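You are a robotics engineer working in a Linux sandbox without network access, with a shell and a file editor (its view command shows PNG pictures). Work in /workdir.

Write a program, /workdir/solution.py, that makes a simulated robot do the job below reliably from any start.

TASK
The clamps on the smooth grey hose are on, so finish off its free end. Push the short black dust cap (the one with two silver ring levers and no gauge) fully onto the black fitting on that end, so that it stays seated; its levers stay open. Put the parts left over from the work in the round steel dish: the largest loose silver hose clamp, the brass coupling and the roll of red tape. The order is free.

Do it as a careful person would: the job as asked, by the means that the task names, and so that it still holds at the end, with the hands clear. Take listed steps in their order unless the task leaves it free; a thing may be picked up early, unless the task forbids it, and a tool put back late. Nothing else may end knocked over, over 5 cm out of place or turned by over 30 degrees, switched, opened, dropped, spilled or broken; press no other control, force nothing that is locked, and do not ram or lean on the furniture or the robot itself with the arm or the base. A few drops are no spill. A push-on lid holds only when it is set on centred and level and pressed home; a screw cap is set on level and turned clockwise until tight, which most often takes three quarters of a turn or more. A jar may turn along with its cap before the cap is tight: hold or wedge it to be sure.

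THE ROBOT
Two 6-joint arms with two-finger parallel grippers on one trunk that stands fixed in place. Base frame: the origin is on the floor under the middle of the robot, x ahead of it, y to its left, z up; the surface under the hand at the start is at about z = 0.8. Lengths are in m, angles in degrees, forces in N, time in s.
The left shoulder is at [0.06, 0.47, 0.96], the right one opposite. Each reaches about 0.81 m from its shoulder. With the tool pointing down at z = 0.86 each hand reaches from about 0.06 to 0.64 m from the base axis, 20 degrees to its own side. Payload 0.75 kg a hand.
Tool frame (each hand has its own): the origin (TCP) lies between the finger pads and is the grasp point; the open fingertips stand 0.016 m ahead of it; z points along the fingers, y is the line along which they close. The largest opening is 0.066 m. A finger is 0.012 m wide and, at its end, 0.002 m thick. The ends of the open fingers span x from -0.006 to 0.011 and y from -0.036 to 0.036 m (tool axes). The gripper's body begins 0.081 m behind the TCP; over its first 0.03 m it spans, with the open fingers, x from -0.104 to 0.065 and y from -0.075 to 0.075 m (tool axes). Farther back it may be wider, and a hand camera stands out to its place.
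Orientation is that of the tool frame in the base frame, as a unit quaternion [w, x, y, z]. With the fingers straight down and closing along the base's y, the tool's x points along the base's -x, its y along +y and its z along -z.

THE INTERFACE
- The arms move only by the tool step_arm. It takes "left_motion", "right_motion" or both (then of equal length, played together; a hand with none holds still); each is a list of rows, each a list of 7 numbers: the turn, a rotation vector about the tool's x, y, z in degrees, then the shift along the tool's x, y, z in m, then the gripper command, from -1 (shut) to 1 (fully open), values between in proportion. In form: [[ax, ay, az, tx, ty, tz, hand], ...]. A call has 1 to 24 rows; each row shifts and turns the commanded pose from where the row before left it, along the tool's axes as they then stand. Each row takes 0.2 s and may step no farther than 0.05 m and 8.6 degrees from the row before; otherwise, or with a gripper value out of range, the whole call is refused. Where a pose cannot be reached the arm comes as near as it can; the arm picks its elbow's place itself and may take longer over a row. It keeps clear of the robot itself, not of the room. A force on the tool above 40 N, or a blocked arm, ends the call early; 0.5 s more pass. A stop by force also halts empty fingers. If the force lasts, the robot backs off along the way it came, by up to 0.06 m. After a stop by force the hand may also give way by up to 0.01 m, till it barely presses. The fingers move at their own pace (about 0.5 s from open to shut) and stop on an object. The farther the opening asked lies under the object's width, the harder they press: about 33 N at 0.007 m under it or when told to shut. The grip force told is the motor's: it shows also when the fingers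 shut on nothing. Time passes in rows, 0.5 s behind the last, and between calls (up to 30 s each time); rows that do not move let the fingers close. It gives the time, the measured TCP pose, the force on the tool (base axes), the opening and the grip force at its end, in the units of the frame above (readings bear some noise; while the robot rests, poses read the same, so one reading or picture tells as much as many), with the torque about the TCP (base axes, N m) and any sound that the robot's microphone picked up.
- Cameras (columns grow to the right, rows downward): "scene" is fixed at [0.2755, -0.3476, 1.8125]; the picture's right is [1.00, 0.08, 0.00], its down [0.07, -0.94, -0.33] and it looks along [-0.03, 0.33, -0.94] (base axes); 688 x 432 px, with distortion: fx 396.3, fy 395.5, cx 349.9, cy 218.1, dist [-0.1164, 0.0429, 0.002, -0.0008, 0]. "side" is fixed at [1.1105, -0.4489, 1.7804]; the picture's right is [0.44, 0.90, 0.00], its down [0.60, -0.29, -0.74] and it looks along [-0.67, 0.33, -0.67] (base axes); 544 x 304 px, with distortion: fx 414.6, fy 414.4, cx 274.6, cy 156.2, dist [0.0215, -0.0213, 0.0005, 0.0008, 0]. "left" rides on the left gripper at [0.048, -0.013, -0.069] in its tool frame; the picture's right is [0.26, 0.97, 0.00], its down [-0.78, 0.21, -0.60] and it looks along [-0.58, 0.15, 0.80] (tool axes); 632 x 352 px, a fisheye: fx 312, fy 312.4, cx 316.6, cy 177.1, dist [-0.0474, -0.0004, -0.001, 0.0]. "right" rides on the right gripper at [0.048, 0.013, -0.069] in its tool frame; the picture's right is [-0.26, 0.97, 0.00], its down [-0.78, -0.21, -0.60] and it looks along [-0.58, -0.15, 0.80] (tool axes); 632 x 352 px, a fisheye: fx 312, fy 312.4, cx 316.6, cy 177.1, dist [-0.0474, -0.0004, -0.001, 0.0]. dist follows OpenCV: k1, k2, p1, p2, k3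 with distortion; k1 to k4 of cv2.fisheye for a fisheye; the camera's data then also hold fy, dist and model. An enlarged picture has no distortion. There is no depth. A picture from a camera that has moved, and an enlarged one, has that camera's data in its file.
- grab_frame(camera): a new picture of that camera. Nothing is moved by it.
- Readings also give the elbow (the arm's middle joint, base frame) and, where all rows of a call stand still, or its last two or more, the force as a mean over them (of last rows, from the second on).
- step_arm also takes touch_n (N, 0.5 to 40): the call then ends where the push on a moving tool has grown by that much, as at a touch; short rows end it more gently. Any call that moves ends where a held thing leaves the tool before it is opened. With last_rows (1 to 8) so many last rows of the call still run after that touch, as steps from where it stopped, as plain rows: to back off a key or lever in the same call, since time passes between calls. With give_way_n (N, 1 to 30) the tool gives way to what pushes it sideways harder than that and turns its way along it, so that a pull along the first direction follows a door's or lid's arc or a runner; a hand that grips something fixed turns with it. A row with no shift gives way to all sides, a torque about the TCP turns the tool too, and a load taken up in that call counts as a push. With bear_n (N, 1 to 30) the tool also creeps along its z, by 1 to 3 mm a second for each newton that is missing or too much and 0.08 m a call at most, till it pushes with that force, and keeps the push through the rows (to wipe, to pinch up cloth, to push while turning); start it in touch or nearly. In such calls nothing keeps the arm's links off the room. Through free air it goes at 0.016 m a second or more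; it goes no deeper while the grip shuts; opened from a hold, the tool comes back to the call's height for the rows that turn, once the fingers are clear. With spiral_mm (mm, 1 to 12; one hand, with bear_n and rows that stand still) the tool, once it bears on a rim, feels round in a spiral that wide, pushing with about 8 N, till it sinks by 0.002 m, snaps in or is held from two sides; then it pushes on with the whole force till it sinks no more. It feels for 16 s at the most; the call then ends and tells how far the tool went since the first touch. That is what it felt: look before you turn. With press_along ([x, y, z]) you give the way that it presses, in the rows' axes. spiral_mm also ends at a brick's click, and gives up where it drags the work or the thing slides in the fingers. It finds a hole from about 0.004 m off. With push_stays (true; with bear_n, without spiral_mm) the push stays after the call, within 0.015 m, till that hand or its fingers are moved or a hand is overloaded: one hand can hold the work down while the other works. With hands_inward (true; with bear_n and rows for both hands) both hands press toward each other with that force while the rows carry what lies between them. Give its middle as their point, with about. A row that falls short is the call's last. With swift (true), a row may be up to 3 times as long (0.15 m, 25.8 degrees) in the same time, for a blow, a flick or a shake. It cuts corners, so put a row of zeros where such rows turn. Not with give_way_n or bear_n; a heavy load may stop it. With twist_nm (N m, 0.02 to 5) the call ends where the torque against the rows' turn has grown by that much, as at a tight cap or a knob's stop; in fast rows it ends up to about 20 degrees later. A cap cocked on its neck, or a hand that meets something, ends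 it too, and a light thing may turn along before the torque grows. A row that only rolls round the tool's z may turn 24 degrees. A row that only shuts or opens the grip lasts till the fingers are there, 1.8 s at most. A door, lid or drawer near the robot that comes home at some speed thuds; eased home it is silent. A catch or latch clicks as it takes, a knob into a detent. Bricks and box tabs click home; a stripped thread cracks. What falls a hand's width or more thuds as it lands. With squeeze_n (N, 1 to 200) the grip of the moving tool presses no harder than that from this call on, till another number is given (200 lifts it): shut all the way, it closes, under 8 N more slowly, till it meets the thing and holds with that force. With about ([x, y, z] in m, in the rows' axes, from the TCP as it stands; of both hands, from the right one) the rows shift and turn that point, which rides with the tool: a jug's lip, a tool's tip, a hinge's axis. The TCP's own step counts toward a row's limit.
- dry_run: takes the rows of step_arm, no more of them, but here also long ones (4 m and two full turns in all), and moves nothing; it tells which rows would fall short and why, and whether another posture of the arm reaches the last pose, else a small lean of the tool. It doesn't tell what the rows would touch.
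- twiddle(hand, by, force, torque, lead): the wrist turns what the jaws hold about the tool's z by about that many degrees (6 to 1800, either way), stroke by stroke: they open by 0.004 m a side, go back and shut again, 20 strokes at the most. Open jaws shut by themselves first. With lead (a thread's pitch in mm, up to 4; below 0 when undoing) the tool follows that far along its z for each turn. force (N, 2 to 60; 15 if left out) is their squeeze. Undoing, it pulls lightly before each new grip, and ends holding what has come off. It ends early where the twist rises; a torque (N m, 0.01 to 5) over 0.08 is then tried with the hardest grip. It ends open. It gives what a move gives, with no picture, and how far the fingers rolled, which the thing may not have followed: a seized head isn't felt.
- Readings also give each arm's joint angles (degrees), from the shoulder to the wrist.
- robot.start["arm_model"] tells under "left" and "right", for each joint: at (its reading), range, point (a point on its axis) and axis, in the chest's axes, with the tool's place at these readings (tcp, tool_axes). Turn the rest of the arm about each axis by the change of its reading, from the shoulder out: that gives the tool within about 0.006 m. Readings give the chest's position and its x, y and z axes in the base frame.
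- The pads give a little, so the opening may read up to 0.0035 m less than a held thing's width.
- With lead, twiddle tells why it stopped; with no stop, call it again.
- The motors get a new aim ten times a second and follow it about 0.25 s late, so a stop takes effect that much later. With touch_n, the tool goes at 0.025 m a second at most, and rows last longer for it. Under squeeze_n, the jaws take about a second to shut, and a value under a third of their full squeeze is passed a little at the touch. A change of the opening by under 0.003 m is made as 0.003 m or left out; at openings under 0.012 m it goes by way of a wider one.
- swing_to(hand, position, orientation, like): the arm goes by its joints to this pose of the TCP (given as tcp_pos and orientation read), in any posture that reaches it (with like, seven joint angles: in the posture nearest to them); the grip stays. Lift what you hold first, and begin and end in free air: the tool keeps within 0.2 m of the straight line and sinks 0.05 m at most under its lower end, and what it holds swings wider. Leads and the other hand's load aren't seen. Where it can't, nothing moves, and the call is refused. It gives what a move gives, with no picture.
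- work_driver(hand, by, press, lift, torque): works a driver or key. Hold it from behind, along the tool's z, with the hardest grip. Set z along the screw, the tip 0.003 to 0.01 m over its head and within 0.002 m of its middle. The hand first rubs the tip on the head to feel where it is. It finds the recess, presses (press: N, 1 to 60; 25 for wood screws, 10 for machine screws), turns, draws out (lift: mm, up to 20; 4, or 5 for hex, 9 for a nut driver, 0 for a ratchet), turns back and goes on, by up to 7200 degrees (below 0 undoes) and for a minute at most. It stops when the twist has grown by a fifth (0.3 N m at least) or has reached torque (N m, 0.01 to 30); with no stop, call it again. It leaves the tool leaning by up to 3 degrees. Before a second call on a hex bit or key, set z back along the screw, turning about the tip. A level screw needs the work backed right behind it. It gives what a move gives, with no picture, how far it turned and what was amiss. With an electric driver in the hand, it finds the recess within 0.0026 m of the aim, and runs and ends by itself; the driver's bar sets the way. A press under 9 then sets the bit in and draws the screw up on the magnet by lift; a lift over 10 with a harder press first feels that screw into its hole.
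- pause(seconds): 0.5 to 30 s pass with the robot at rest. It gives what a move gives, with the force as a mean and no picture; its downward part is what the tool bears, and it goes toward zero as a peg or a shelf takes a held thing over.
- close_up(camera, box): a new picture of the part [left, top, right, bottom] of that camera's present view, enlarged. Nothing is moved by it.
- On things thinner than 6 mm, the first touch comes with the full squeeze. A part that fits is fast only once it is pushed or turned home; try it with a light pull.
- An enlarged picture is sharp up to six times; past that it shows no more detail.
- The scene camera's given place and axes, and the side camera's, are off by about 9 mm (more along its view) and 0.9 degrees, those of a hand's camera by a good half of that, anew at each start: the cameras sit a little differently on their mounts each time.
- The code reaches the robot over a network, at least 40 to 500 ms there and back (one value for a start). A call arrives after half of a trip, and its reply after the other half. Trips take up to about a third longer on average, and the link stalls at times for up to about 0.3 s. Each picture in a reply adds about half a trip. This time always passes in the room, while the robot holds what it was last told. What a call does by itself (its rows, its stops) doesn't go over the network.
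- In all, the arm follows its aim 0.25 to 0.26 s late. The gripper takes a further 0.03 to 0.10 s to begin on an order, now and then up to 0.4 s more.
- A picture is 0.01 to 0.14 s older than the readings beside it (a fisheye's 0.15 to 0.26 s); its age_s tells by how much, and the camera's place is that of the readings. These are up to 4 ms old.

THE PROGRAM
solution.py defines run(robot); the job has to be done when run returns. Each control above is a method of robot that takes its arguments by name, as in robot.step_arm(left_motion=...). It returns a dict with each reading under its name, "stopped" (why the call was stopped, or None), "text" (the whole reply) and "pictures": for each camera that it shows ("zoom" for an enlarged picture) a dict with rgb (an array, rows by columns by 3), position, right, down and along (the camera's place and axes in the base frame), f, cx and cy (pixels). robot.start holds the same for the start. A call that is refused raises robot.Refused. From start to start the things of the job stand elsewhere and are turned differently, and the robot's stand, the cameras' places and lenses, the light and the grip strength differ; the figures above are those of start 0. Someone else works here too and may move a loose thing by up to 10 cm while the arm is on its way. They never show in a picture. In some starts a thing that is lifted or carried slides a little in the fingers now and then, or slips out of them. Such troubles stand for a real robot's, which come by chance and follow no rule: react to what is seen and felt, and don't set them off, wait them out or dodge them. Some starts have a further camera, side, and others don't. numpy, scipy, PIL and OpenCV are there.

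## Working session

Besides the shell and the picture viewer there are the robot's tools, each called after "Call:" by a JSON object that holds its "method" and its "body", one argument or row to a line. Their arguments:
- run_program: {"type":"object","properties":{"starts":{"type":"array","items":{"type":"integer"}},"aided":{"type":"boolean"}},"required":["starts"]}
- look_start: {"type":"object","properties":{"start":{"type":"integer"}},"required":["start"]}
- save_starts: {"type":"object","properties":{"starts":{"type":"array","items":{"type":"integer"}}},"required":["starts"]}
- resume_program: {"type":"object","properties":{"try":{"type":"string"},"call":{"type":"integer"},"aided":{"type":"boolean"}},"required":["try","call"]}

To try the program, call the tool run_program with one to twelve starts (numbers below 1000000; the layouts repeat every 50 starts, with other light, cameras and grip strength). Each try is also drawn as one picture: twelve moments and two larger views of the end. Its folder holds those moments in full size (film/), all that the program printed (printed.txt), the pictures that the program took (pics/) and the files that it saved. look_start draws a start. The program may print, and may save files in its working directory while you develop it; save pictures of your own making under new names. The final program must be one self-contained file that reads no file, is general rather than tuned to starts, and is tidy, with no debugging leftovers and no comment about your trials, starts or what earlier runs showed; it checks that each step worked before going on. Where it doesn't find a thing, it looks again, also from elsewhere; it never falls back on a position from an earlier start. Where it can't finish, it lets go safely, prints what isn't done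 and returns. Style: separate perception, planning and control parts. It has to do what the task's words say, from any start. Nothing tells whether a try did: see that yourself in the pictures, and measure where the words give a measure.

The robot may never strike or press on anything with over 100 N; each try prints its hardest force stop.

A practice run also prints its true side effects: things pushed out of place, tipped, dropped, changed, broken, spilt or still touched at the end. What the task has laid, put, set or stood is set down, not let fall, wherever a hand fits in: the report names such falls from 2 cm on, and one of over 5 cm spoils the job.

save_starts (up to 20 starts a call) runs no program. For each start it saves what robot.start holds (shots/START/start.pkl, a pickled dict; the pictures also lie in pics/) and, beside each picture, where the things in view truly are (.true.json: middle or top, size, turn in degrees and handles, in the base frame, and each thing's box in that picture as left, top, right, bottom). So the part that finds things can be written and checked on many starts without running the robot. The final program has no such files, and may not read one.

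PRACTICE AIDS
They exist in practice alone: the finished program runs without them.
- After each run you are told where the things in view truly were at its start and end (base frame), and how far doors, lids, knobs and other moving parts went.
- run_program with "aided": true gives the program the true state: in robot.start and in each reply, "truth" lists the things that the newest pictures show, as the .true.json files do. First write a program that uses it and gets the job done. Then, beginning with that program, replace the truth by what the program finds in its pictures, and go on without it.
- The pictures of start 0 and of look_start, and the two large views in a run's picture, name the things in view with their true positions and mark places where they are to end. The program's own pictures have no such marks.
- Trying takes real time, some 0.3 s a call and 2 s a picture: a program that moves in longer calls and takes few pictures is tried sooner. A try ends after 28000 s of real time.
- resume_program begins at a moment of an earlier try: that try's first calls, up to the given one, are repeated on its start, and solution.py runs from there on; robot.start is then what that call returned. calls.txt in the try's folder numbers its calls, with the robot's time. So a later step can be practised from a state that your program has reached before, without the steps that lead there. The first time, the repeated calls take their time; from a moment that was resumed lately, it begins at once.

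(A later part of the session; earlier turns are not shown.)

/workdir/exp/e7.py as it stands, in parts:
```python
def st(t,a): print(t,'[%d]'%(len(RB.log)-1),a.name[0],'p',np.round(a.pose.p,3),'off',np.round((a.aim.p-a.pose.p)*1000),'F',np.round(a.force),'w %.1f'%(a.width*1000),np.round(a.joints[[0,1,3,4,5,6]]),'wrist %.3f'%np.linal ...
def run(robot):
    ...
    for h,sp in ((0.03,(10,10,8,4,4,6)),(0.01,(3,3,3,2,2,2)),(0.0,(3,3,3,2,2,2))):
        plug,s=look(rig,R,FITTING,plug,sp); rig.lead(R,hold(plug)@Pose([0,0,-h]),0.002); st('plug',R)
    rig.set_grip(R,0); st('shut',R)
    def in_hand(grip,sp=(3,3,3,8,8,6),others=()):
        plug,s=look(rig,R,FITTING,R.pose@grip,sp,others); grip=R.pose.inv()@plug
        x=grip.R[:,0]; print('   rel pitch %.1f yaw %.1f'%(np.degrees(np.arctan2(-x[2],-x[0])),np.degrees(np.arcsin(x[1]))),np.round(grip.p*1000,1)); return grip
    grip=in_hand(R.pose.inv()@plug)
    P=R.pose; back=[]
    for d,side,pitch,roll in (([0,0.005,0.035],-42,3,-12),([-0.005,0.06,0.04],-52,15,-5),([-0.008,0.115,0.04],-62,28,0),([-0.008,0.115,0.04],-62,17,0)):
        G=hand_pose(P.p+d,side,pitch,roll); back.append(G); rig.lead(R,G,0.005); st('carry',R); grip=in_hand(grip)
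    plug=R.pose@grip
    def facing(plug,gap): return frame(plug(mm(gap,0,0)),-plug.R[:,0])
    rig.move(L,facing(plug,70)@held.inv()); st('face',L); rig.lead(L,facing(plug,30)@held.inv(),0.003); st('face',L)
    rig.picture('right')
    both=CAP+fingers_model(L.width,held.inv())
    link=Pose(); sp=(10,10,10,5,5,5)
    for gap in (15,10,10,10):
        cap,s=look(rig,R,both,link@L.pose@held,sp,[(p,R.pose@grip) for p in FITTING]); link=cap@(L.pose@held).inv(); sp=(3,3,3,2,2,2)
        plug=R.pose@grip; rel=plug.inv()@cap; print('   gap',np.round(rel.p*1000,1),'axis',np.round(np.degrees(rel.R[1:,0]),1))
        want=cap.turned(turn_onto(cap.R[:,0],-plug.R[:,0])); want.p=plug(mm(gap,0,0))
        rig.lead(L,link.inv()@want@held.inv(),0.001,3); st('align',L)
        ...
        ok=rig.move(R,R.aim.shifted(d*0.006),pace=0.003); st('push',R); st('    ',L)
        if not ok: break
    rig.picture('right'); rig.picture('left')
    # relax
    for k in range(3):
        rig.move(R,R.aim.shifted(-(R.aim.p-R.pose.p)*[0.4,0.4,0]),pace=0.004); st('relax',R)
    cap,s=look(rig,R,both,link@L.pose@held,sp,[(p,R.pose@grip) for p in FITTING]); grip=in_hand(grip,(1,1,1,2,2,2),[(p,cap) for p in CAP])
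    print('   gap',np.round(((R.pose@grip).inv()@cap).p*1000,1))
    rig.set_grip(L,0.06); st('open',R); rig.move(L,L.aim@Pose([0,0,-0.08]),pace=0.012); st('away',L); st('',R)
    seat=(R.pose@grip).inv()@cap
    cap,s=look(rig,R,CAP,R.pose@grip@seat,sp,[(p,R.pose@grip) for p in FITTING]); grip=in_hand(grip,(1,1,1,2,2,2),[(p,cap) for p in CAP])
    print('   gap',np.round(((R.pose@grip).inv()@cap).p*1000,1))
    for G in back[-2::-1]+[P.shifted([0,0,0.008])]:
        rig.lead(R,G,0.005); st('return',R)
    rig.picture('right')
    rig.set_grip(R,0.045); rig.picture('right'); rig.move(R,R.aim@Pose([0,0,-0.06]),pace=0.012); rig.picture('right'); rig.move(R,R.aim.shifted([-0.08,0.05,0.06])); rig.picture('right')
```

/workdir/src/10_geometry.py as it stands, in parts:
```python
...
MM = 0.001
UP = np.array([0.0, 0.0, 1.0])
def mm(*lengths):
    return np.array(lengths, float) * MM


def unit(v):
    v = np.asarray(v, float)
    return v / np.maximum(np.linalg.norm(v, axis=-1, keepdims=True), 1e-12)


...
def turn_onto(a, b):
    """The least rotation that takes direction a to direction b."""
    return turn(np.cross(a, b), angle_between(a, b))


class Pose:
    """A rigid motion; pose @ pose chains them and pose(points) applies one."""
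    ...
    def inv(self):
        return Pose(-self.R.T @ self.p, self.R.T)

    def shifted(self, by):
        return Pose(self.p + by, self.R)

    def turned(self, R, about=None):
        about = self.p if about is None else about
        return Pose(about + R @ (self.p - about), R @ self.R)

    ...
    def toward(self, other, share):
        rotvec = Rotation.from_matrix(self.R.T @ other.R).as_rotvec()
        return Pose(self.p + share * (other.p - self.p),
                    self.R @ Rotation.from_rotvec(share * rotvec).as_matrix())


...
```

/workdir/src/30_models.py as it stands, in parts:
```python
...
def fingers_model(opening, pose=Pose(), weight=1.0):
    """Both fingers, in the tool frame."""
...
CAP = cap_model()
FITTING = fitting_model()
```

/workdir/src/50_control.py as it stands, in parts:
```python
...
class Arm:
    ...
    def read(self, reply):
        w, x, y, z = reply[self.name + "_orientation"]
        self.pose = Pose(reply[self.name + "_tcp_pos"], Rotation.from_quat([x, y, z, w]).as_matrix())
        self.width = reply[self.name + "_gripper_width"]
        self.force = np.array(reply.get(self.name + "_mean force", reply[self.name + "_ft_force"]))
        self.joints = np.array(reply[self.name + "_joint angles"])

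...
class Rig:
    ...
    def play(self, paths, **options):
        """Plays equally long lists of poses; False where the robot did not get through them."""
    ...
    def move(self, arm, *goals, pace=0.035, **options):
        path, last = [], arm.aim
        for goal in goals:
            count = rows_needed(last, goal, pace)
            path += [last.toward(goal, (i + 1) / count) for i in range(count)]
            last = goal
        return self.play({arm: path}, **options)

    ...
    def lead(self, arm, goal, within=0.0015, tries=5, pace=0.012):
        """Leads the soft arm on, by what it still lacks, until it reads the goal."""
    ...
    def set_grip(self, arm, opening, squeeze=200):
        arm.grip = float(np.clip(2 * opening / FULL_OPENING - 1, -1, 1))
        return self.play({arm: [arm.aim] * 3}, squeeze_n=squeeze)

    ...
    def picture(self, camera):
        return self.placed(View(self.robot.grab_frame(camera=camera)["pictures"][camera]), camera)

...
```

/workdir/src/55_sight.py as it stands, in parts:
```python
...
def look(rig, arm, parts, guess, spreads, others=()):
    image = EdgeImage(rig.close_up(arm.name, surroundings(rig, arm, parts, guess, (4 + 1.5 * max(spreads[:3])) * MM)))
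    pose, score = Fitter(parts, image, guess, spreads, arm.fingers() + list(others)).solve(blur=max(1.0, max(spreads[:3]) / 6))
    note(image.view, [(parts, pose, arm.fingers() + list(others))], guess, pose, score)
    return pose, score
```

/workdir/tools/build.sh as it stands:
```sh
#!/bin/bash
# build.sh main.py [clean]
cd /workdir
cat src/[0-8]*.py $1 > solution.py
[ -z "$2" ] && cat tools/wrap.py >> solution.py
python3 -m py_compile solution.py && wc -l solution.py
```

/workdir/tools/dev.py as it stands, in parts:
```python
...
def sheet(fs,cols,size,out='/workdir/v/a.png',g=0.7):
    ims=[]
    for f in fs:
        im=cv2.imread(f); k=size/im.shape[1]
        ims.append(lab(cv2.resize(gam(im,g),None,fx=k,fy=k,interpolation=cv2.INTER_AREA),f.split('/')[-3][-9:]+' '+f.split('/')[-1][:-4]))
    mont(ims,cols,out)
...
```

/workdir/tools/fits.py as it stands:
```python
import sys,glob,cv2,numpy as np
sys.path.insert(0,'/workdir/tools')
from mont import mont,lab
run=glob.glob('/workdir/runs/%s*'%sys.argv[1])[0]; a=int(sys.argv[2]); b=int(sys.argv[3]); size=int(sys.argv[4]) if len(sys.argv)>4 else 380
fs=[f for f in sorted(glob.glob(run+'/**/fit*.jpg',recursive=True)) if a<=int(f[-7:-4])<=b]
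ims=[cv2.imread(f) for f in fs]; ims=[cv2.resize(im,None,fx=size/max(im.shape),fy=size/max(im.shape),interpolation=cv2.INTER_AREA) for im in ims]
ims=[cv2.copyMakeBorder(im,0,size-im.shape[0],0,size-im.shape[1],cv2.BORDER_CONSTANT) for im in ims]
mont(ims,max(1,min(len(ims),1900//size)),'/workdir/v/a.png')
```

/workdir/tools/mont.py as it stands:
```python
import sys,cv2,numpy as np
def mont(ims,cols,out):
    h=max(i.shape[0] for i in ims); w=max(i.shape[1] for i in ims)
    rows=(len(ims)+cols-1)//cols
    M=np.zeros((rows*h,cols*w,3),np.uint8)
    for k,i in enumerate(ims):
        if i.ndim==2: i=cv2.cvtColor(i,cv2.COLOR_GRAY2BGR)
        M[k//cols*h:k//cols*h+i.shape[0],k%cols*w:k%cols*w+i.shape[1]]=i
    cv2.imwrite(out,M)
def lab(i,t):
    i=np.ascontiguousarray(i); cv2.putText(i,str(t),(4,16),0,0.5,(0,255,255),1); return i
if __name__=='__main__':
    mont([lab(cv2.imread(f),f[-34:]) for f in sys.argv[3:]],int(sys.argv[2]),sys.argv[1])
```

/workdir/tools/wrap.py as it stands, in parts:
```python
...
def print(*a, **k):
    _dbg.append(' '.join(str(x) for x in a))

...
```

```bash
cd /workdir && sed -n '/face/,$p' runs/012_start7/dbg.txt | grep -v -e '^  fit' | cut -c1-170; python3 tools/fits.py 012 33 52 380
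```

```text
face [59] l p [ 0.415 -0.097  0.914] off [ 4. -1. -1.] F [-8. 14.  4.] w 36.3 [ 55.  39.  84. -45. -12. -50.] wrist 0.489
face [62] l p [ 0.435 -0.132  0.896] off [-2. -1. -5.] F [-0. -2.  0.] w 36.3 [ 56.  48.  70. -67.  -8. -27.] wrist 0.528
   gap [30.2 10.3  3.2] axis [ 0.1 -3.1]
align [67] l p [ 0.452 -0.14   0.888] off [ 1. -1.  0.] F [-4.  9.  7.] w 36.3 [ 55.  52.  65. -59. -11. -36.] wrist 0.540
   gap [13.7  0.1 -0.4] axis [0.2 0. ]
align [71] l p [ 0.455 -0.143  0.887] off [-1. -2. -3.] F [-6. 16.  8.] w 36.3 [ 55.  53.  63. -60. -11. -35.] wrist 0.544
   gap [10.  -2.2  0.5] axis [-0.2  0.1]
align [73] l p [ 0.453 -0.144  0.887] off [-1. -1. -3.] F [-4. 10.  6.] w 36.3 [ 55.  53.  63. -60. -10. -34.] wrist 0.544
   gap [ 9.3 -0.3  1.2] axis [-0.2  0.1]
align [77] l p [ 0.452 -0.144  0.886] off [-2.  1. -4.] F [ 1. -4.  0.] w 36.3 [ 55.  53.  63. -62. -11. -33.] wrist 0.544
   rel pitch 6.5 yaw -2.0 [-43.5  -1.5   4.5]
   gap [ 9.3  1.7 -1.2] axis [-0.3  0.7] dF [0. 0. 0.]
align [81] l p [ 0.452 -0.144  0.886] off [ 3. -0.  3.] F [-6. 11.  8.] w 36.3 [ 55.  53.  63. -71. -10. -24.] wrist 0.545
push [82] r p [ 0.475 -0.216  0.868] off [ 0. 14. 23.] F [ 10.  -3. -10.] w 22.6 [  25.   33.   81.   18.   69. -100.] wrist 0.498
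     [82] l p [ 0.452 -0.144  0.886] off [ 2. -0.  2.] F [-7. 13.  7.] w 36.3 [ 55.  53.  63. -71. -10. -23.] wrist 0.546
   rel pitch 6.7 yaw -2.2 [-43.7  -1.8   3.8]
   gap [ 4.   1.1 -0.6] axis [ 0.3 -2.4] dF [-1.  4.  1.]
align [86] l p [ 0.454 -0.144  0.889] off [-1.  2. -8.] F [-1. -2.  3.] w 36.3 [ 54.  53.  64. -57. -13. -37.] wrist 0.544
push [87] r p [ 0.473 -0.212  0.87 ] off [-0. 15. 23.] F [  9.  -3. -10.] w 22.6 [ 25.  33.  81.  18.  69. -99.] wrist 0.498
     [87] l p [ 0.453 -0.144  0.889] off [-0.  2. -8.] F [-0. -2.  3.] w 36.3 [ 54.  53.  64. -57. -13. -37.] wrist 0.544
   rel pitch 6.7 yaw -2.1 [-43.3  -1.2   4.4]
   gap [ 0.6 -0.2  2.8] axis [0.  0.8] dF [-1.  5.  1.]
push [90] r p [ 0.473 -0.212  0.87 ] off [-2. 20. 26.] F [  0. -10. -13.] w 22.6 [ 25.  33.  81.  17.  69. -98.] wrist 0.499
     [90] l p [ 0.454 -0.144  0.888] off [-1.  2. -8.] F [-1. -1.  3.] w 36.3 [ 54.  53.  64. -57. -13. -37.] wrist 0.544
   rel pitch 6.8 yaw -2.1 [-43.5  -1.2   4.4]
   gap [ 0.3 -0.2  2.9] axis [-0.2  0.5] dF [-4. 15.  2.]
push [93] r p [ 0.473 -0.212  0.87 ] off [-5. 25. 26.] F [  6. -10. -12.] w 22.6 [ 26.  33.  81.  17.  69. -98.] wrist 0.498
     [93] l p [ 0.454 -0.144  0.888] off [-1.  2. -8.] F [-3. -0.  4.] w 36.3 [ 54.  53.  64. -58. -13. -37.] wrist 0.543
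   rel pitch 6.7 yaw -2.1 [-43.5  -1.3   4.4]
   gap [ 0.3 -0.2  2.7] axis [-0.5  0.5] dF [-6. 10.  2.]
push [96] r p [ 0.473 -0.212  0.87 ] off [-7. 29. 26.] F [ 10. -12. -12.] w 22.6 [ 26.  33.  81.  17.  69. -97.] wrist 0.499
     [96] l p [ 0.454 -0.143  0.888] off [-1.  1. -7.] F [-3.  2.  4.] w 36.3 [ 54.  53.  64. -58. -13. -37.] wrist 0.543
   rel pitch 6.7 yaw -2.0 [-43.4  -1.3   4.5]
   gap [ 0.2 -0.2  2.7] axis [-0.5  0.1] dF [-9.  7.  3.]
push [99] r p [ 0.474 -0.211  0.869] off [-10.  34.  27.] F [  4. -19. -12.] w 22.6 [ 26.  33.  80.  16.  68. -97.] wrist 0.499
     [99] l p [ 0.454 -0.143  0.887] off [-2.  1. -7.] F [-3.  5.  5.] w 36.3 [ 54.  53.  64. -58. -13. -37.] wrist 0.543
   rel pitch 6.7 yaw -2.2 [-43.3  -1.2   4.7]
   gap [ 0.2 -0.3  2.6] axis [-0.6 -0.1] dF [-13.  14.   6.]
push [102] r p [ 0.474 -0.211  0.87 ] off [-12.  38.  26.] F [  0. -23. -13.] w 22.6 [ 26.  33.  80.  16.  68. -96.] wrist 0.499
     [102] l p [ 0.456 -0.142  0.887] off [-3.  0. -7.] F [-3.  5.  4.] w 36.3 [ 54.  53.  64. -58. -13. -37.] wrist 0.543
   rel pitch 6.3 yaw -2.2 [-43.4  -1.4   4.8]
   gap [-0.1 -0.4  2.4] axis [-0.7 -0.8] dF [-16.  19.   7.]
push [105] r p [ 0.474 -0.21   0.871] off [-15.  43.  25.] F [  0. -26. -13.] w 22.6 [ 26.  33.  80.  16.  68. -95.] wrist 0.499
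     [105] l p [ 0.456 -0.141  0.887] off [-4. -1. -6.] F [-3.  5.  5.] w 36.3 [ 54.  53.  64. -58. -13. -37.] wrist 0.543
   rel pitch 5.9 yaw -2.4 [-43.3  -1.7   5.1]
   gap [-0.2 -0.5  2.5] axis [-1.2 -1.5] dF [-19.  20.   8.]
push [108] r p [ 0.475 -0.21   0.871] off [-18.  48.  25.] F [ -3. -29. -12.] w 22.6 [ 26.  33.  80.  16.  68. -95.] wrist 0.500
     [108] l p [ 0.458 -0.141  0.887] off [-5. -1. -6.] F [-1.  6.  6.] w 36.3 [ 54.  53.  64. -58. -13. -37.] wrist 0.544
   rel pitch 5.0 yaw -2.5 [-43.2  -1.9   5.5]
   gap [-0.1 -0.4  2.4] axis [-1.6 -2.4] dF [-20.  24.  10.]
push [111] r p [ 0.476 -0.209  0.873] off [-21.  52.  23.] F [ -6. -34. -13.] w 22.9 [ 26.  33.  80.  16.  68. -94.] wrist 0.501
     [111] l p [ 0.46  -0.139  0.887] off [-7. -3. -6.] F [-2.  7.  5.] w 36.3 [ 54.  53.  64. -58. -13. -37.] wrist 0.543
   rel pitch 3.8 yaw -3.0 [-43.1  -2.    6.6]
   gap [-0.5 -0.5  1.9] axis [-2.7 -3.9] dF [-25.  28.  11.]
relax [116] r p [ 0.469 -0.192  0.875] off [-5. 14. 21.] F [21.  3. -7.] w 22.9 [ 28.  33.  79.  17.  68. -95.] wrist 0.501
relax [117] r p [ 0.47  -0.196  0.875] off [-4. 13. 21.] F [20.  4. -8.] w 22.9 [ 27.  33.  80.  17.  68. -96.] wrist 0.501
relax [118] r p [ 0.47  -0.2    0.874] off [-2. 12. 22.] F [22.  5. -8.] w 22.9 [ 27.  32.  80.  17.  68. -97.] wrist 0.499
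   rel pitch 6.7 yaw -1.8 [-42.8  -1.1   4.5]
   gap [-11.5   0.1  -0.7]
open [121] r p [ 0.47  -0.201  0.874] off [-2. 13. 22.] F [20.  3. -9.] w 22.9 [ 27.  32.  80.  17.  68. -97.] wrist 0.499
away [122] l p [ 0.422 -0.074  0.889] off [ 0.  1. 19.] F [ 12. -17.  -9.] w 60.5 [ 52.  40.  89. -37. -21. -59.] wrist 0.471
 [122] r p [ 0.469 -0.201  0.874] off [-2. 13. 22.] F [18.  2. -8.] w 22.9 [ 27.  32.  80.  17.  68. -97.] wrist 0.499
   rel pitch 4.4 yaw -2.9 [-42.8  -2.    6.3]
   gap [-9.5  1.3 -0.1]
return [126] r p [ 0.476 -0.22   0.871] off [-1.  8.  1.] F [-20. -12.  -1.] w 22.9 [  20.   34.   81.   30.   72. -110.] wrist 0.497
return [128] r p [ 0.48  -0.274  0.866] off [4. 3. 6.] F [-1. -3. -2.] w 22.9 [  20.   34.   78.   13.   78. -112.] wrist 0.505
return [130] r p [ 0.487 -0.33   0.86 ] off [ 2.  1. 15.] F [20.  6. -6.] w 22.6 [  20.   34.   80.   -3.   78. -118.] wrist 0.500
return [131] r p [ 0.485 -0.334  0.839] off [ 4.  1. 13.] F [19.  8. -6.] w 22.3 [  22.   31.   89.  -10.   67. -113.] wrist 0.473
```

View /workdir/v/a.png

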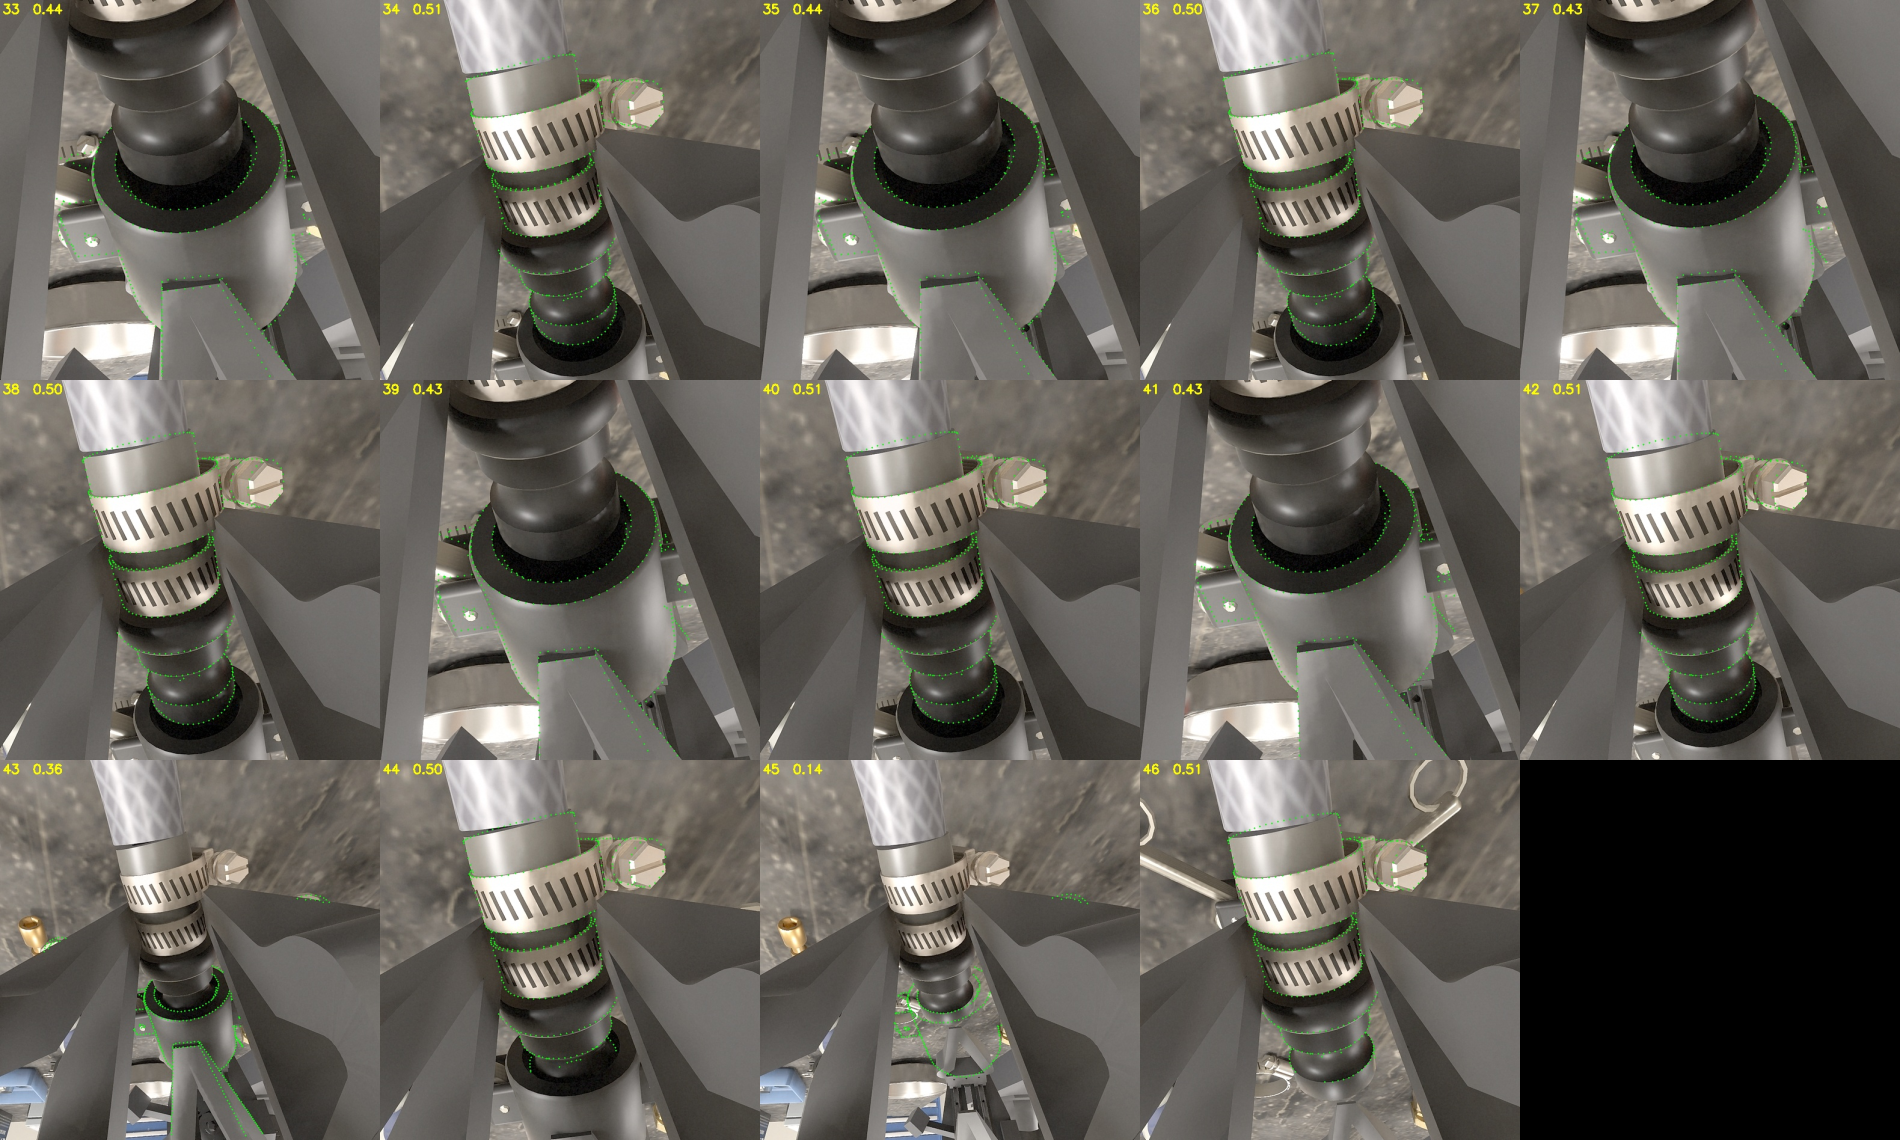

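```bash
cd /workdir && python3 - <<'E'
s=open('exp/e7.py').read()
a=s.index("    rig.move(L,facing(plug,70)"); b=s.index("    rig.set_grip(L,0.06); st('open',R)")
s=s[:a]+'''    rig.move(L,facing(plug,75)@held.inv()); st('face',L); rig.lead(L,facing(plug,42)@held.inv(),0.004,2); st('face',L)
    both=CAP+fingers_model(L.width,held.inv())
    link=Pose(); sp=(10,10,10,5,5,5)
    def measure(refit=False):
        nonlocal link,grip,sp
        cap,s=look(rig,R,both,link@L.pose@held,sp,[(p,R.pose@grip) for p in FITTING]); link=cap@(L.pose@held).inv(); sp=(3,3,3,2,2,2)
        if refit: grip=in_hand(grip,(1,1,1,2,2,2),[(p,cap) for p in CAP])
        plug=R.pose@grip; rel=plug.inv()@cap; print('   gap',np.round(rel.p*1000,1),'axis',np.round(np.degrees(rel.R[1:,0]),1),'score %.2f'%s)
        return plug,cap,rel
    def slow(arm,goal,n=3): return rig.play({arm:[arm.aim.toward(goal,(i+1)/n) for i in range(n)]+[goal]*2})
    for gap in (28,21,15,10,6,3,-1,-6,-11,-16,-21,-25):
        plug,cap,rel=measure(gap in (10,-11,-21))
        shift=plug.R@(mm(gap,0,0)-rel.p*[1,0.9*(rel.p[0]>-0.003),0.9*(rel.p[0]>-0.003)])
        goal=L.aim
        if gap>=15: goal=goal.turned(link.R.T@turn_onto(cap.R[:,0],-plug.R[:,0])@link.R,(L.pose@held).p)
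        slow(L,goal.shifted(link.R.T@shift)); st('in %d'%gap,L); st('     ',R)
        if gap<0 and rel.p[0]>(gap+9)*MM: break
    F0=R.force
    for k in range(9):
        plug,cap,rel=measure(True); print('      dF',np.round((R.force-F0)@plug.R))
        if np.linalg.norm(R.force)>33: break
        d=unit(plug.R[:,0]*[1,1,0])
        ok=slow(R,R.aim.shifted(d*0.006)); st('push',R); st('    ',L)
        if not ok: break
    rig.picture('right'); rig.picture('left')
    t=unit(np.cross(UP,R.pose.p-R.shoulder))
    slow(R,R.aim.shifted(-t*((R.aim.p-R.pose.p)@t-0.014)),6); st('relax',R)
    plug,cap,rel=measure(True)
    slow(R,R.aim.shifted(-t*0.012),4); st('pull',R)
    plug,cap,rel=measure(True)
    slow(R,R.aim.shifted(t*0.012),4); st('relax',R)
    plug,cap,rel=measure(True)
'''+s[b:]
s=s.replace("([-0.008,0.115,0.04],-62,28,0),([-0.008,0.115,0.04],-62,17,0)","([-0.008,0.135,0.04],-62,28,0),([-0.008,0.135,0.04],-62,17,0)")
open('exp/e8.py','w').write(s)
E
tools/build.sh exp/e8.py
```

```text
796 solution.py
```

Call:
{"method": "run_program", "body": {
  "starts": [7],
  "aided": true
}}

```text
start 7: the program ran to its end; ended at 191 s after 145 calls; force stops 0; side effects: none; picture: runs/013_start7/film.png
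truly, at the start (base frame, m): wide hose clamp middle [0.449, -0.012, 0.805], turned -118.0 degrees; steel parts dish middle [0.395, 0.239, 0.821], turned 64.0 degrees; cam adapter middle [0.478, -0.331, 0.817], turned -132.0 degrees; brass coupling middle [0.306, 0.005, 0.814], turned 116.0 degrees; insulating tape middle [0.257, -0.182, 0.809], turned 2.0 degrees; dust cap second cam lever middle [0.341, -0.105, 0.818], turned to 125.0 degrees (shut 0.0, open 125.0); dust cap first cam lever middle [0.341, -0.036, 0.818], turned to 125.0 degrees (shut 0.0, open 125.0); dust cap middle [0.37, -0.07, 0.818], turned 90.0 degrees; wide clamp screw middle [0.45, -0.035, 0.805], turned to -0.0 degrees (shut 0.0, open 720.0); rear clamp screw middle [0.484, -0.359, 0.827], turned to 0.0 degrees (shut 0.0, open 1980.0); nut driver middle [0.528, -0.028, 0.816], turned 94.0 degrees; gauge coupler first cam lever middle [0.509, 0.191, 0.818], turned to 0.0 degrees (shut 0.0, open 125.0); test valve lever middle [0.516, 0.265, 0.845], turned to 0.0 degrees (shut 0.0, open 90.0); gauge coupler middle [0.532, 0.24, 0.827], turned -177.0 degrees; gauge coupler second cam lever middle [0.56, 0.193, 0.818], turned to 0.0 degrees (shut 0.0, open 125.0); outlet hose middle [0.608, -0.318, 0.847]
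truly, at the end (base frame, m): wide hose clamp middle [0.449, -0.012, 0.805], turned -118.0 degrees; steel parts dish middle [0.395, 0.239, 0.821], turned 64.0 degrees; cam adapter middle [0.477, -0.336, 0.817], turned -130.0 degrees; brass coupling middle [0.303, 0.012, 0.814], turned 120.0 degrees; insulating tape middle [0.257, -0.182, 0.809], turned 2.0 degrees; wide clamp screw middle [0.45, -0.035, 0.805], turned to -0.0 degrees (shut 0.0, open 720.0); dust cap middle [0.476, -0.164, 0.818], turned -167.0 degrees; dust cap first cam lever middle [0.447, -0.198, 0.818], turned to 119.5 degrees (shut 0.0, open 125.0); dust cap second cam lever middle [0.518, -0.181, 0.818], turned to 114.0 degrees (shut 0.0, open 125.0); nut driver middle [0.528, -0.028, 0.816], turned 94.0 degrees; rear clamp screw middle [0.485, -0.364, 0.828], turned to 0.0 degrees (shut 0.0, open 1980.0); outlet hose middle [0.608, -0.319, 0.847]; pump outlet clamp screw middle [0.634, -0.206, 0.855], turned to 630.0 degrees (shut 0.0, open 720.0); timber offcut middle [0.64, -0.314, 0.818], turned 90.0 degrees; gauge coupler first cam lever middle [0.509, 0.191, 0.818], turned to 0.0 degrees (shut 0.0, open 125.0); gauge coupler second cam lever middle [0.56, 0.193, 0.818], turned to 0.0 degrees (shut 0.0, open 125.0)
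truly, parts that move: dust cap second cam lever turns from 0 (shut) to 125 (open) degrees: 125 at the start, 114 to 125 on the way, 114 at the end; dust cap first cam lever turns from 0 (shut) to 125 (open) degrees: 125 at the start, 119.5 to 125 on the way, 119.5 at the end; wide clamp screw turns from 0 (shut) to 720 (open) degrees: -0 at the start, -0 to -0 on the way, -0 at the end; rear clamp screw turns from 0 (shut) to 1980 (open) degrees: 0 at the start, 0 to 0 on the way, 0 at the end; gauge coupler first cam lever turns from 0 (shut) to 125 (open) degrees: 0 at the start, 0 to 0 on the way, 0 at the end; test valve lever turns from 0 (shut) to 90 (open) degrees: 0 at the start, 0 to 0 on the way, 0 at the end; gauge coupler second cam lever turns from 0 (shut) to 125 (open) degrees: 0 at the start, 0 to 0 on the way, 0 at the end; pump outlet clamp screw turns from 0 (shut) to 720 (open) degrees: 630 at the start, 630 to 630 on the way, 630 at the end
```

```bash
cd /workdir && sed -n '/face/,$p' runs/013_start7/dbg.txt | grep -v -e '^  fit' | cut -c1-170
```

```text
face [66] l p [ 0.42  -0.069  0.92 ] off [ 2. -2. -4.] F [-9. 14.  2.] w 36.3 [ 53.  35.  90. -42. -17. -54.] wrist 0.467
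face [68] l p [ 0.434 -0.099  0.904] off [-1. -3. -3.] F [-10.  16.   6.] w 36.3 [ 54.  42.  80. -48. -14. -48.] wrist 0.499
   gap [40.6 10.   5.6] axis [ 0.8 -2. ] score 0.43
in 28 [70] l p [ 0.446 -0.106  0.894] off [ 1. -1. -1.] F [-10.  15.   6.] w 36.3 [ 53.  46.  77. -44. -16. -52.] wrist 0.509
      [70] r p [ 0.479 -0.197  0.866] off [-2. 15. 24.] F [21.  3. -6.] w 24.5 [ 26.  35.  78.  18.  69. -98.] wrist 0.507
   gap [26.8  4.2 -0.6] axis [ 0.8 -0.1] score 0.44
in 21 [72] l p [ 0.452 -0.109  0.893] off [ 0. -2. -1.] F [-9. 16.  6.] w 36.3 [ 53.  47.  75. -42. -15. -54.] wrist 0.514
      [72] r p [ 0.479 -0.197  0.866] off [-2. 15. 24.] F [21.  3. -7.] w 24.5 [ 26.  35.  78.  18.  69. -98.] wrist 0.507
   gap [21.3 -1.  -0.3] axis [0.3 0.1] score 0.43
in 15 [74] l p [ 0.455 -0.114  0.892] off [-1. -3. -2.] F [-10.  18.   5.] w 36.3 [ 53.  48.  73. -43. -15. -52.] wrist 0.520
      [74] r p [ 0.479 -0.197  0.866] off [-2. 15. 24.] F [22.  3. -7.] w 24.5 [ 26.  35.  78.  18.  69. -98.] wrist 0.507
   rel pitch 7.6 yaw -3.3 [-43.   -1.2   0.6]
   gap [15.2 -1.2 -0.6] axis [-0.4  1.9] score 0.41
in 10 [77] l p [ 0.457 -0.12   0.89 ] off [-1. -2. -2.] F [-10.  18.   6.] w 36.3 [ 53.  49.  71. -45. -14. -50.] wrist 0.525
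      [77] r p [ 0.479 -0.197  0.866] off [-2. 15. 24.] F [21.  2. -7.] w 24.5 [ 26.  35.  78.  18.  69. -98.] wrist 0.507
   gap [ 9.3 -0.2  0.4] axis [-0.4  1.8] score 0.42
in 6 [79] l p [ 0.457 -0.122  0.888] off [-1. -2. -1.] F [-8. 17.  7.] w 36.3 [ 54.  50.  70. -42. -14. -53.] wrist 0.527
      [79] r p [ 0.479 -0.197  0.866] off [-2. 15. 24.] F [21.  3. -7.] w 24.5 [ 26.  35.  78.  18.  69. -98.] wrist 0.507
   gap [ 5.6  0.2 -1. ] axis [-1.1  1.8] score 0.43
in 3 [81] l p [ 0.459 -0.125  0.888] off [-1. -2. -2.] F [-9. 18.  6.] w 36.3 [ 54.  51.  69. -44. -13. -51.] wrist 0.530
      [81] r p [ 0.479 -0.197  0.866] off [-2. 15. 24.] F [21.  3. -6.] w 24.5 [ 26.  35.  78.  18.  69. -98.] wrist 0.507
   gap [ 2.9 -0.6  0.6] axis [-1.2  1.8] score 0.43
in -1 [83] l p [ 0.46  -0.128  0.886] off [-2. -2. -2.] F [-9. 18.  6.] w 36.3 [ 54.  52.  68. -45. -13. -50.] wrist 0.533
      [83] r p [ 0.479 -0.197  0.866] off [-2. 15. 24.] F [11. -2. -9.] w 24.5 [ 26.  35.  78.  18.  69. -98.] wrist 0.507
   gap [-1.1 -0.5  0.2] axis [-1.1  2. ] score 0.41
in -6 [85] l p [ 0.462 -0.132  0.884] off [-1. -2. -2.] F [-8. 18.  7.] w 36.3 [ 54.  52.  66. -46. -12. -49.] wrist 0.537
      [85] r p [ 0.479 -0.197  0.866] off [-2. 15. 24.] F [ 11.  -2. -10.] w 24.5 [ 26.  35.  78.  18.  69. -98.] wrist 0.507
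   rel pitch 7.9 yaw -3.6 [-42.8  -1.3   0.3]
   gap [-5.9  0.4 -0.5] axis [-1.9  1.9] score 0.41
in -11 [88] l p [ 0.464 -0.136  0.882] off [-2. -3. -2.] F [-8. 18.  8.] w 36.3 [ 54.  54.  64. -49. -12. -46.] wrist 0.542
      [88] r p [ 0.479 -0.197  0.866] off [-2. 15. 24.] F [ 11.  -2. -10.] w 24.5 [ 26.  35.  78.  18.  69. -98.] wrist 0.507
   gap [-10.8   0.2  -0.4] axis [-1.7  2. ] score 0.45
in -16 [90] l p [ 0.466 -0.14   0.88 ] off [-2. -3. -2.] F [-7. 17.  8.] w 36.3 [ 54.  55.  62. -52. -11. -43.] wrist 0.547
      [90] r p [ 0.479 -0.197  0.866] off [-2. 15. 24.] F [12. -2. -9.] w 24.8 [ 26.  35.  78.  18.  69. -98.] wrist 0.507
   rel pitch 8.1 yaw -3.7 [-42.9  -1.4   0.1]
   gap [-15.5  -0.2  -0.5] axis [-2.2  2.4] score 0.35
in -21 [93] l p [ 0.468 -0.145  0.879] off [-2. -3. -3.] F [-6. 16.  9.] w 36.3 [ 54.  56.  60. -55. -10. -39.] wrist 0.552
      [93] r p [ 0.479 -0.197  0.866] off [-2. 15. 24.] F [ 11.  -2. -10.] w 24.8 [ 26.  35.  78.  18.  69. -98.] wrist 0.507
   gap [-20.5  -0.5   0.5] axis [-2.9  4.7] score 0.34
in -25 [95] l p [ 0.471 -0.149  0.878] off [-3. -3. -4.] F [-7. 18. 12.] w 36.3 [ 54.  57.  58. -60. -10. -34.] wrist 0.556
      [95] r p [ 0.48  -0.2    0.866] off [-3. 18. 24.] F [17. -2. -9.] w 24.8 [ 26.  35.  78.  18.  69. -98.] wrist 0.507
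   rel pitch 7.5 yaw -3.8 [-42.8  -2.    0.6]
   gap [-21.9  -0.8   0.5] axis [-3.   3.6] score 0.32
      dF [0. 0. 0.]
push [98] r p [ 0.48  -0.2    0.866] off [-5. 23. 24.] F [14. -6. -9.] w 24.8 [ 26.  35.  78.  18.  69. -98.] wrist 0.507
     [98] l p [ 0.471 -0.149  0.878] off [-3. -3. -4.] F [-7. 18. 12.] w 36.3 [ 54.  57.  58. -60. -10. -34.] wrist 0.556
   rel pitch 7.6 yaw -3.8 [-42.7  -2.1   0.7]
   gap [-21.9  -0.9   0.5] axis [-3.2  3.5] score 0.33
      dF [-3.  4.  2.]
push [101] r p [ 0.48  -0.199  0.865] off [-8. 28. 25.] F [ 12. -11.  -9.] w 24.8 [ 26.  35.  78.  17.  69. -97.] wrist 0.507
     [101] l p [ 0.471 -0.148  0.877] off [-3. -3. -3.] F [-7. 19. 12.] w 36.3 [ 54.  57.  58. -60. -10. -34.] wrist 0.556
   rel pitch 7.7 yaw -3.9 [-42.7  -2.    0.6]
   gap [-21.9  -0.7   0.5] axis [-3.3  3.3] score 0.33
      dF [-6.  7.  4.]
push [104] r p [ 0.48  -0.199  0.865] off [-10.  34.  25.] F [  1. -20. -11.] w 24.8 [ 27.  35.  78.  17.  69. -97.] wrist 0.507
     [104] l p [ 0.47  -0.149  0.877] off [-2. -2. -3.] F [-7. 19. 12.] w 36.3 [ 54.  57.  58. -60. -10. -34.] wrist 0.556
   rel pitch 7.8 yaw -4.0 [-42.6  -2.    0.3]
   gap [-22.1  -0.8   0.7] axis [-3.5  3.1] score 0.32
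      dF [-11.  21.   7.]
push [107] r p [ 0.48  -0.198  0.866] off [-13.  39.  24.] F [ -4. -24. -11.] w 24.8 [ 27.  35.  78.  16.  68. -96.] wrist 0.508
     [107] l p [ 0.472 -0.148  0.877] off [-4. -3. -3.] F [-7. 19. 12.] w 36.3 [ 54.  57.  58. -60. -10. -34.] wrist 0.556
   rel pitch 8.2 yaw -3.9 [-42.8  -1.8   0.3]
   gap [-22.3  -0.8  -0. ] axis [-4.   3.2] score 0.30
      dF [-13.  26.   8.]
push [110] r p [ 0.481 -0.198  0.866] off [-16.  44.  24.] F [ -7. -29. -11.] w 24.8 [ 27.  35.  77.  16.  68. -95.] wrist 0.507
     [110] l p [ 0.472 -0.148  0.878] off [-5. -4. -4.] F [-6. 19. 12.] w 36.3 [ 54.  57.  58. -60. -10. -34.] wrist 0.557
   rel pitch 8.3 yaw -4.1 [-42.7  -1.9   0.1]
   gap [-22.8  -1.    0.4] axis [-4.5  3.1] score 0.32
      dF [-17.  30.  11.]
push [113] r p [ 0.482 -0.198  0.867] off [-19.  49.  23.] F [-10. -34. -12.] w 24.8 [ 27.  35.  77.  16.  68. -94.] wrist 0.508
     [113] l p [ 0.474 -0.147  0.878] off [-6. -4. -4.] F [-5. 17. 12.] w 36.3 [ 54.  57.  58. -60. -10. -34.] wrist 0.557
   rel pitch 8.4 yaw -4.1 [-43.   -2.2  -0. ]
   gap [-23.1  -1.2   0.1] axis [-5.3  3.6] score 0.32
      dF [-20.  35.  12.]
relax [118] r p [ 0.482 -0.2    0.87 ] off [ 1. 19. 20.] F [-23. -19. -13.] w 24.8 [ 26.  35.  77.  17.  70. -97.] wrist 0.510
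   rel pitch 7.1 yaw -4.5 [-43.1  -2.3   1.2]
   gap [-22.5  -0.5  -0.1] axis [-3.7  3.9] score 0.32
pull [121] r p [ 0.483 -0.201  0.873] off [ 7. 10. 17.] F [-30. -17. -12.] w 25.1 [ 26.  35.  76.  18.  70. -98.] wrist 0.511
   rel pitch 5.8 yaw -5.1 [-43.   -3.1   2.7]
   gap [-23.   -0.6  -0.6] axis [-3.8  3.2] score 0.34
relax [124] r p [ 0.483 -0.201  0.873] off [ 0. 20. 17.] F [-15. -18.  -8.] w 25.4 [ 26.  35.  76.  18.  70. -98.] wrist 0.511
   rel pitch 4.6 yaw -5.3 [-42.8  -3.    3.6]
   gap [-23.   -0.7  -0.1] axis [-3.6  2.2] score 0.32
open [127] r p [ 0.482 -0.196  0.874] off [ 2. 16. 16.] F [-15. -15.  -7.] w 25.4 [ 26.  35.  76.  18.  70. -98.] wrist 0.511
away [128] l p [ 0.435 -0.084  0.881] off [-1.  0. 20.] F [ 12. -18.  -8.] w 60.5 [ 53.  43.  84. -33. -18. -63.] wrist 0.486
 [128] r p [ 0.481 -0.193  0.874] off [ 3. 12. 16.] F [ -9. -10.  -6.] w 25.7 [ 27.  35.  76.  18.  70. -98.] wrist 0.512
   rel pitch 5.3 yaw -6.8 [-42.5  -4.1   3.2]
   gap [-33.9   2.9  -3.7]
return [132] r p [ 0.479 -0.199  0.868] off [-7. 10. -1.] F [ 5. -5.  3.] w 25.7 [  22.   36.   79.   30.   71. -108.] wrist 0.504
return [135] r p [ 0.478 -0.275  0.862] off [ 5.  5. 20.] F [  5.   0. -10.] w 23.2 [  20.   34.   79.   13.   77. -112.] wrist 0.503
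return [137] r p [ 0.486 -0.329  0.864] off [ 3.  1. 12.] F [17.  5. -3.] w 22.6 [  20.   33.   80.   -3.   78. -118.] wrist 0.499
return [138] r p [ 0.484 -0.333  0.833] off [ 4.  0. 12.] F [18.  8. -6.] w 22.6 [  22.   32.   88.  -10.   67. -113.] wrist 0.474
```

```bash
cd /workdir && grep '^  fit' runs/013_start7/dbg.txt | tail -32 | cut -c1-60 | tr '\n' ';' | sed 's/moved//g;s/  */ /g' | cut -c1-1500; ls runs/013_start7/pics/*_{left,right}.png | tail -7; python3 -c "
exec(open('tools/dev.py').read())
fs=sorted(glob.glob('runs/013_start7/pics/*_right.png')); fl=sorted(glob.glob('runs/013_start7/pics/*_left.png'))
sheet([fs[2],fl[-1],'runs/013_start7/fit032.jpg','runs/013_start7/fit044.jpg','runs/013_start7/fit045.jpg','runs/013_start7/fit052.jpg'],3,630,g=0.75)
L=pickle.load(open('runs/013_start7/log.pkl','rb'))
for i in (96,105,114,122,125,129):
    T={t['name']:t for t in L[i][2].get('truth',[])}
    try:
        c,a,b,f=T['dust cap'],T['dust cap first cam lever'],T['dust cap second cam lever'],T['cam adapter']
        print(i,c['centre'],c['yaw'],c['tilt'],a['now'],b['now'],f['centre'],f['yaw'],f['tilt'],T['rear clamp screw']['pivot'],T['rear clamp screw']['axis'])
    except KeyError as e: print(i,e)
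"
```

```text
 fit22 score 0.42 [-0.1 0.2 0.2] [-1.9 0.1 -0. ] ; fit23 score 0.43 [0.3 0.4 0.1] [ 0. -0.1 0.2] at ; fit24 score 0.43 [0. 0. 0.2] [ 0. -0. -0.] at [ 0; fit25 score 0.41 [-0. 0.1 0.1] [ 0.2 -0. -0. ] ; fit26 score 0.41 [0.1 0.1 0.1] [-0.1 0.1 0.3] at ; fit27 score 0.54 [-0.1 -0.2 0.3] [-0.1 -0.2 -0.4] ; fit28 score 0.45 [ 0.2 -0.2 -0.2] [ 0.4 -0. -0.2] ; fit29 score 0.35 [-0.3 0.1 -0.2] [-0.5 -0.3 0.5] ; fit30 score 0.54 [ 0.1 -0.2 0.2] [ 0.1 -0.2 -0.2] ; fit31 score 0.34 [-0.4 0.2 0.4] [-1.1 -2.4 -0. ] ; fit32 score 0.32 [-0.3 0.1 -0.1] [-0.3 0.1 0.2] ; fit33 score 0.53 [-0.2 -0.5 -0.6] [0.1 0.7 0. ] at ; fit34 score 0.33 [0. 0.1 0. ] [ 0. -0. -0.] at [ 0; fit35 score 0.53 [-0. -0.1 -0.1] [ 0.1 -0.1 -0. ] ; fit36 score 0.33 [-0. -0.2 -0.4] [-0. -0.1 -0. ] ; fit37 score 0.54 [-0. 0.2 0.1] [-0.1 -0.2 -0.1] ; fit38 score 0.32 [ 0. 0.4 -0.1] [ 0.1 -0.1 -0. ] ; fit39 score 0.55 [-0. -0.1 0.3] [ 0.1 -0. -0.1] ; fit40 score 0.30 [-0.4 -0.3 -0.5] [-0.9 -0.4 0. ] ; fit41 score 0.55 [ 0.1 0.2 -0.1] [ 0.1 -0.4 -0. ] ; fit42 score 0.32 [ 0.7 -0.3 0.6] [ 0.8 0.1 -0.2] ; fit43 score 0.55 [-0.1 -0.2 0.2] [-0.1 -0.1 -0.2] ; fit44 score 0.32 [-0.2 0.3 0.3] [-0.2 -0.6 -0.1] ; fit45 score 0.57 [ 0.3 -0.3 0. ] [ 0.2 -0.1 -0. ] ; fit46 score 0.32 [-0. -0.4 -0.1] [ 0.1 -0. -0.1] ; fit47 score 0.54 [-0.1 0.2 -1.2] [ 0.4 1.3 -0.2] ; fit48 score 0.34 [0.6 0.3 0.5] [0.5 0.3 0.1] at [ 0; fit49 score 0.49 [-0.2 -0.5 -1.6] [-0.3 1.5 -0.3] ; fit50 score 0.32 [ 0.1 -0.1 0.1] [ 0. -0.1 -0. ] ; fit51 score 
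runs/013_start7/pics/002_right.png
runs/013_start7/pics/139_right.png
runs/013_start7/pics/140_left.png
runs/013_start7/pics/165_right.png
runs/013_start7/pics/168_right.png
runs/013_start7/pics/170_right.png
runs/013_start7/pics/172_right.png
96 [0.461, -0.161, 0.875] -155.0 70 120.1 114.6 [0.47, -0.19, 0.858] -162.0 68 [0.462, -0.222, 0.859] [0.2, 0.47, -0.86]
105 [0.461, -0.161, 0.874] -155.0 70 120.1 114.6 [0.47, -0.19, 0.857] -162.0 68 [0.462, -0.221, 0.858] [0.21, 0.46, -0.86]
114 [0.465, -0.159, 0.875] -156.0 70 120.1 114.6 [0.473, -0.188, 0.859] -164.0 69 [0.464, -0.219, 0.861] [0.22, 0.45, -0.86]
122 [0.464, -0.162, 0.879] -156.0 70 120.2 114.6 [0.473, -0.191, 0.864] -162.0 71 [0.465, -0.223, 0.866] [0.22, 0.43, -0.88]
125 [0.465, -0.162, 0.879] -156.0 70 120.2 114.6 [0.473, -0.191, 0.864] -162.0 71 [0.465, -0.223, 0.867] [0.22, 0.42, -0.88]
129 [0.47, -0.153, 0.831] -159.0 123 119.7 114.1 [0.471, -0.183, 0.865] -163.0 70 [0.462, -0.214, 0.867] [0.22, 0.43, -0.88]
```

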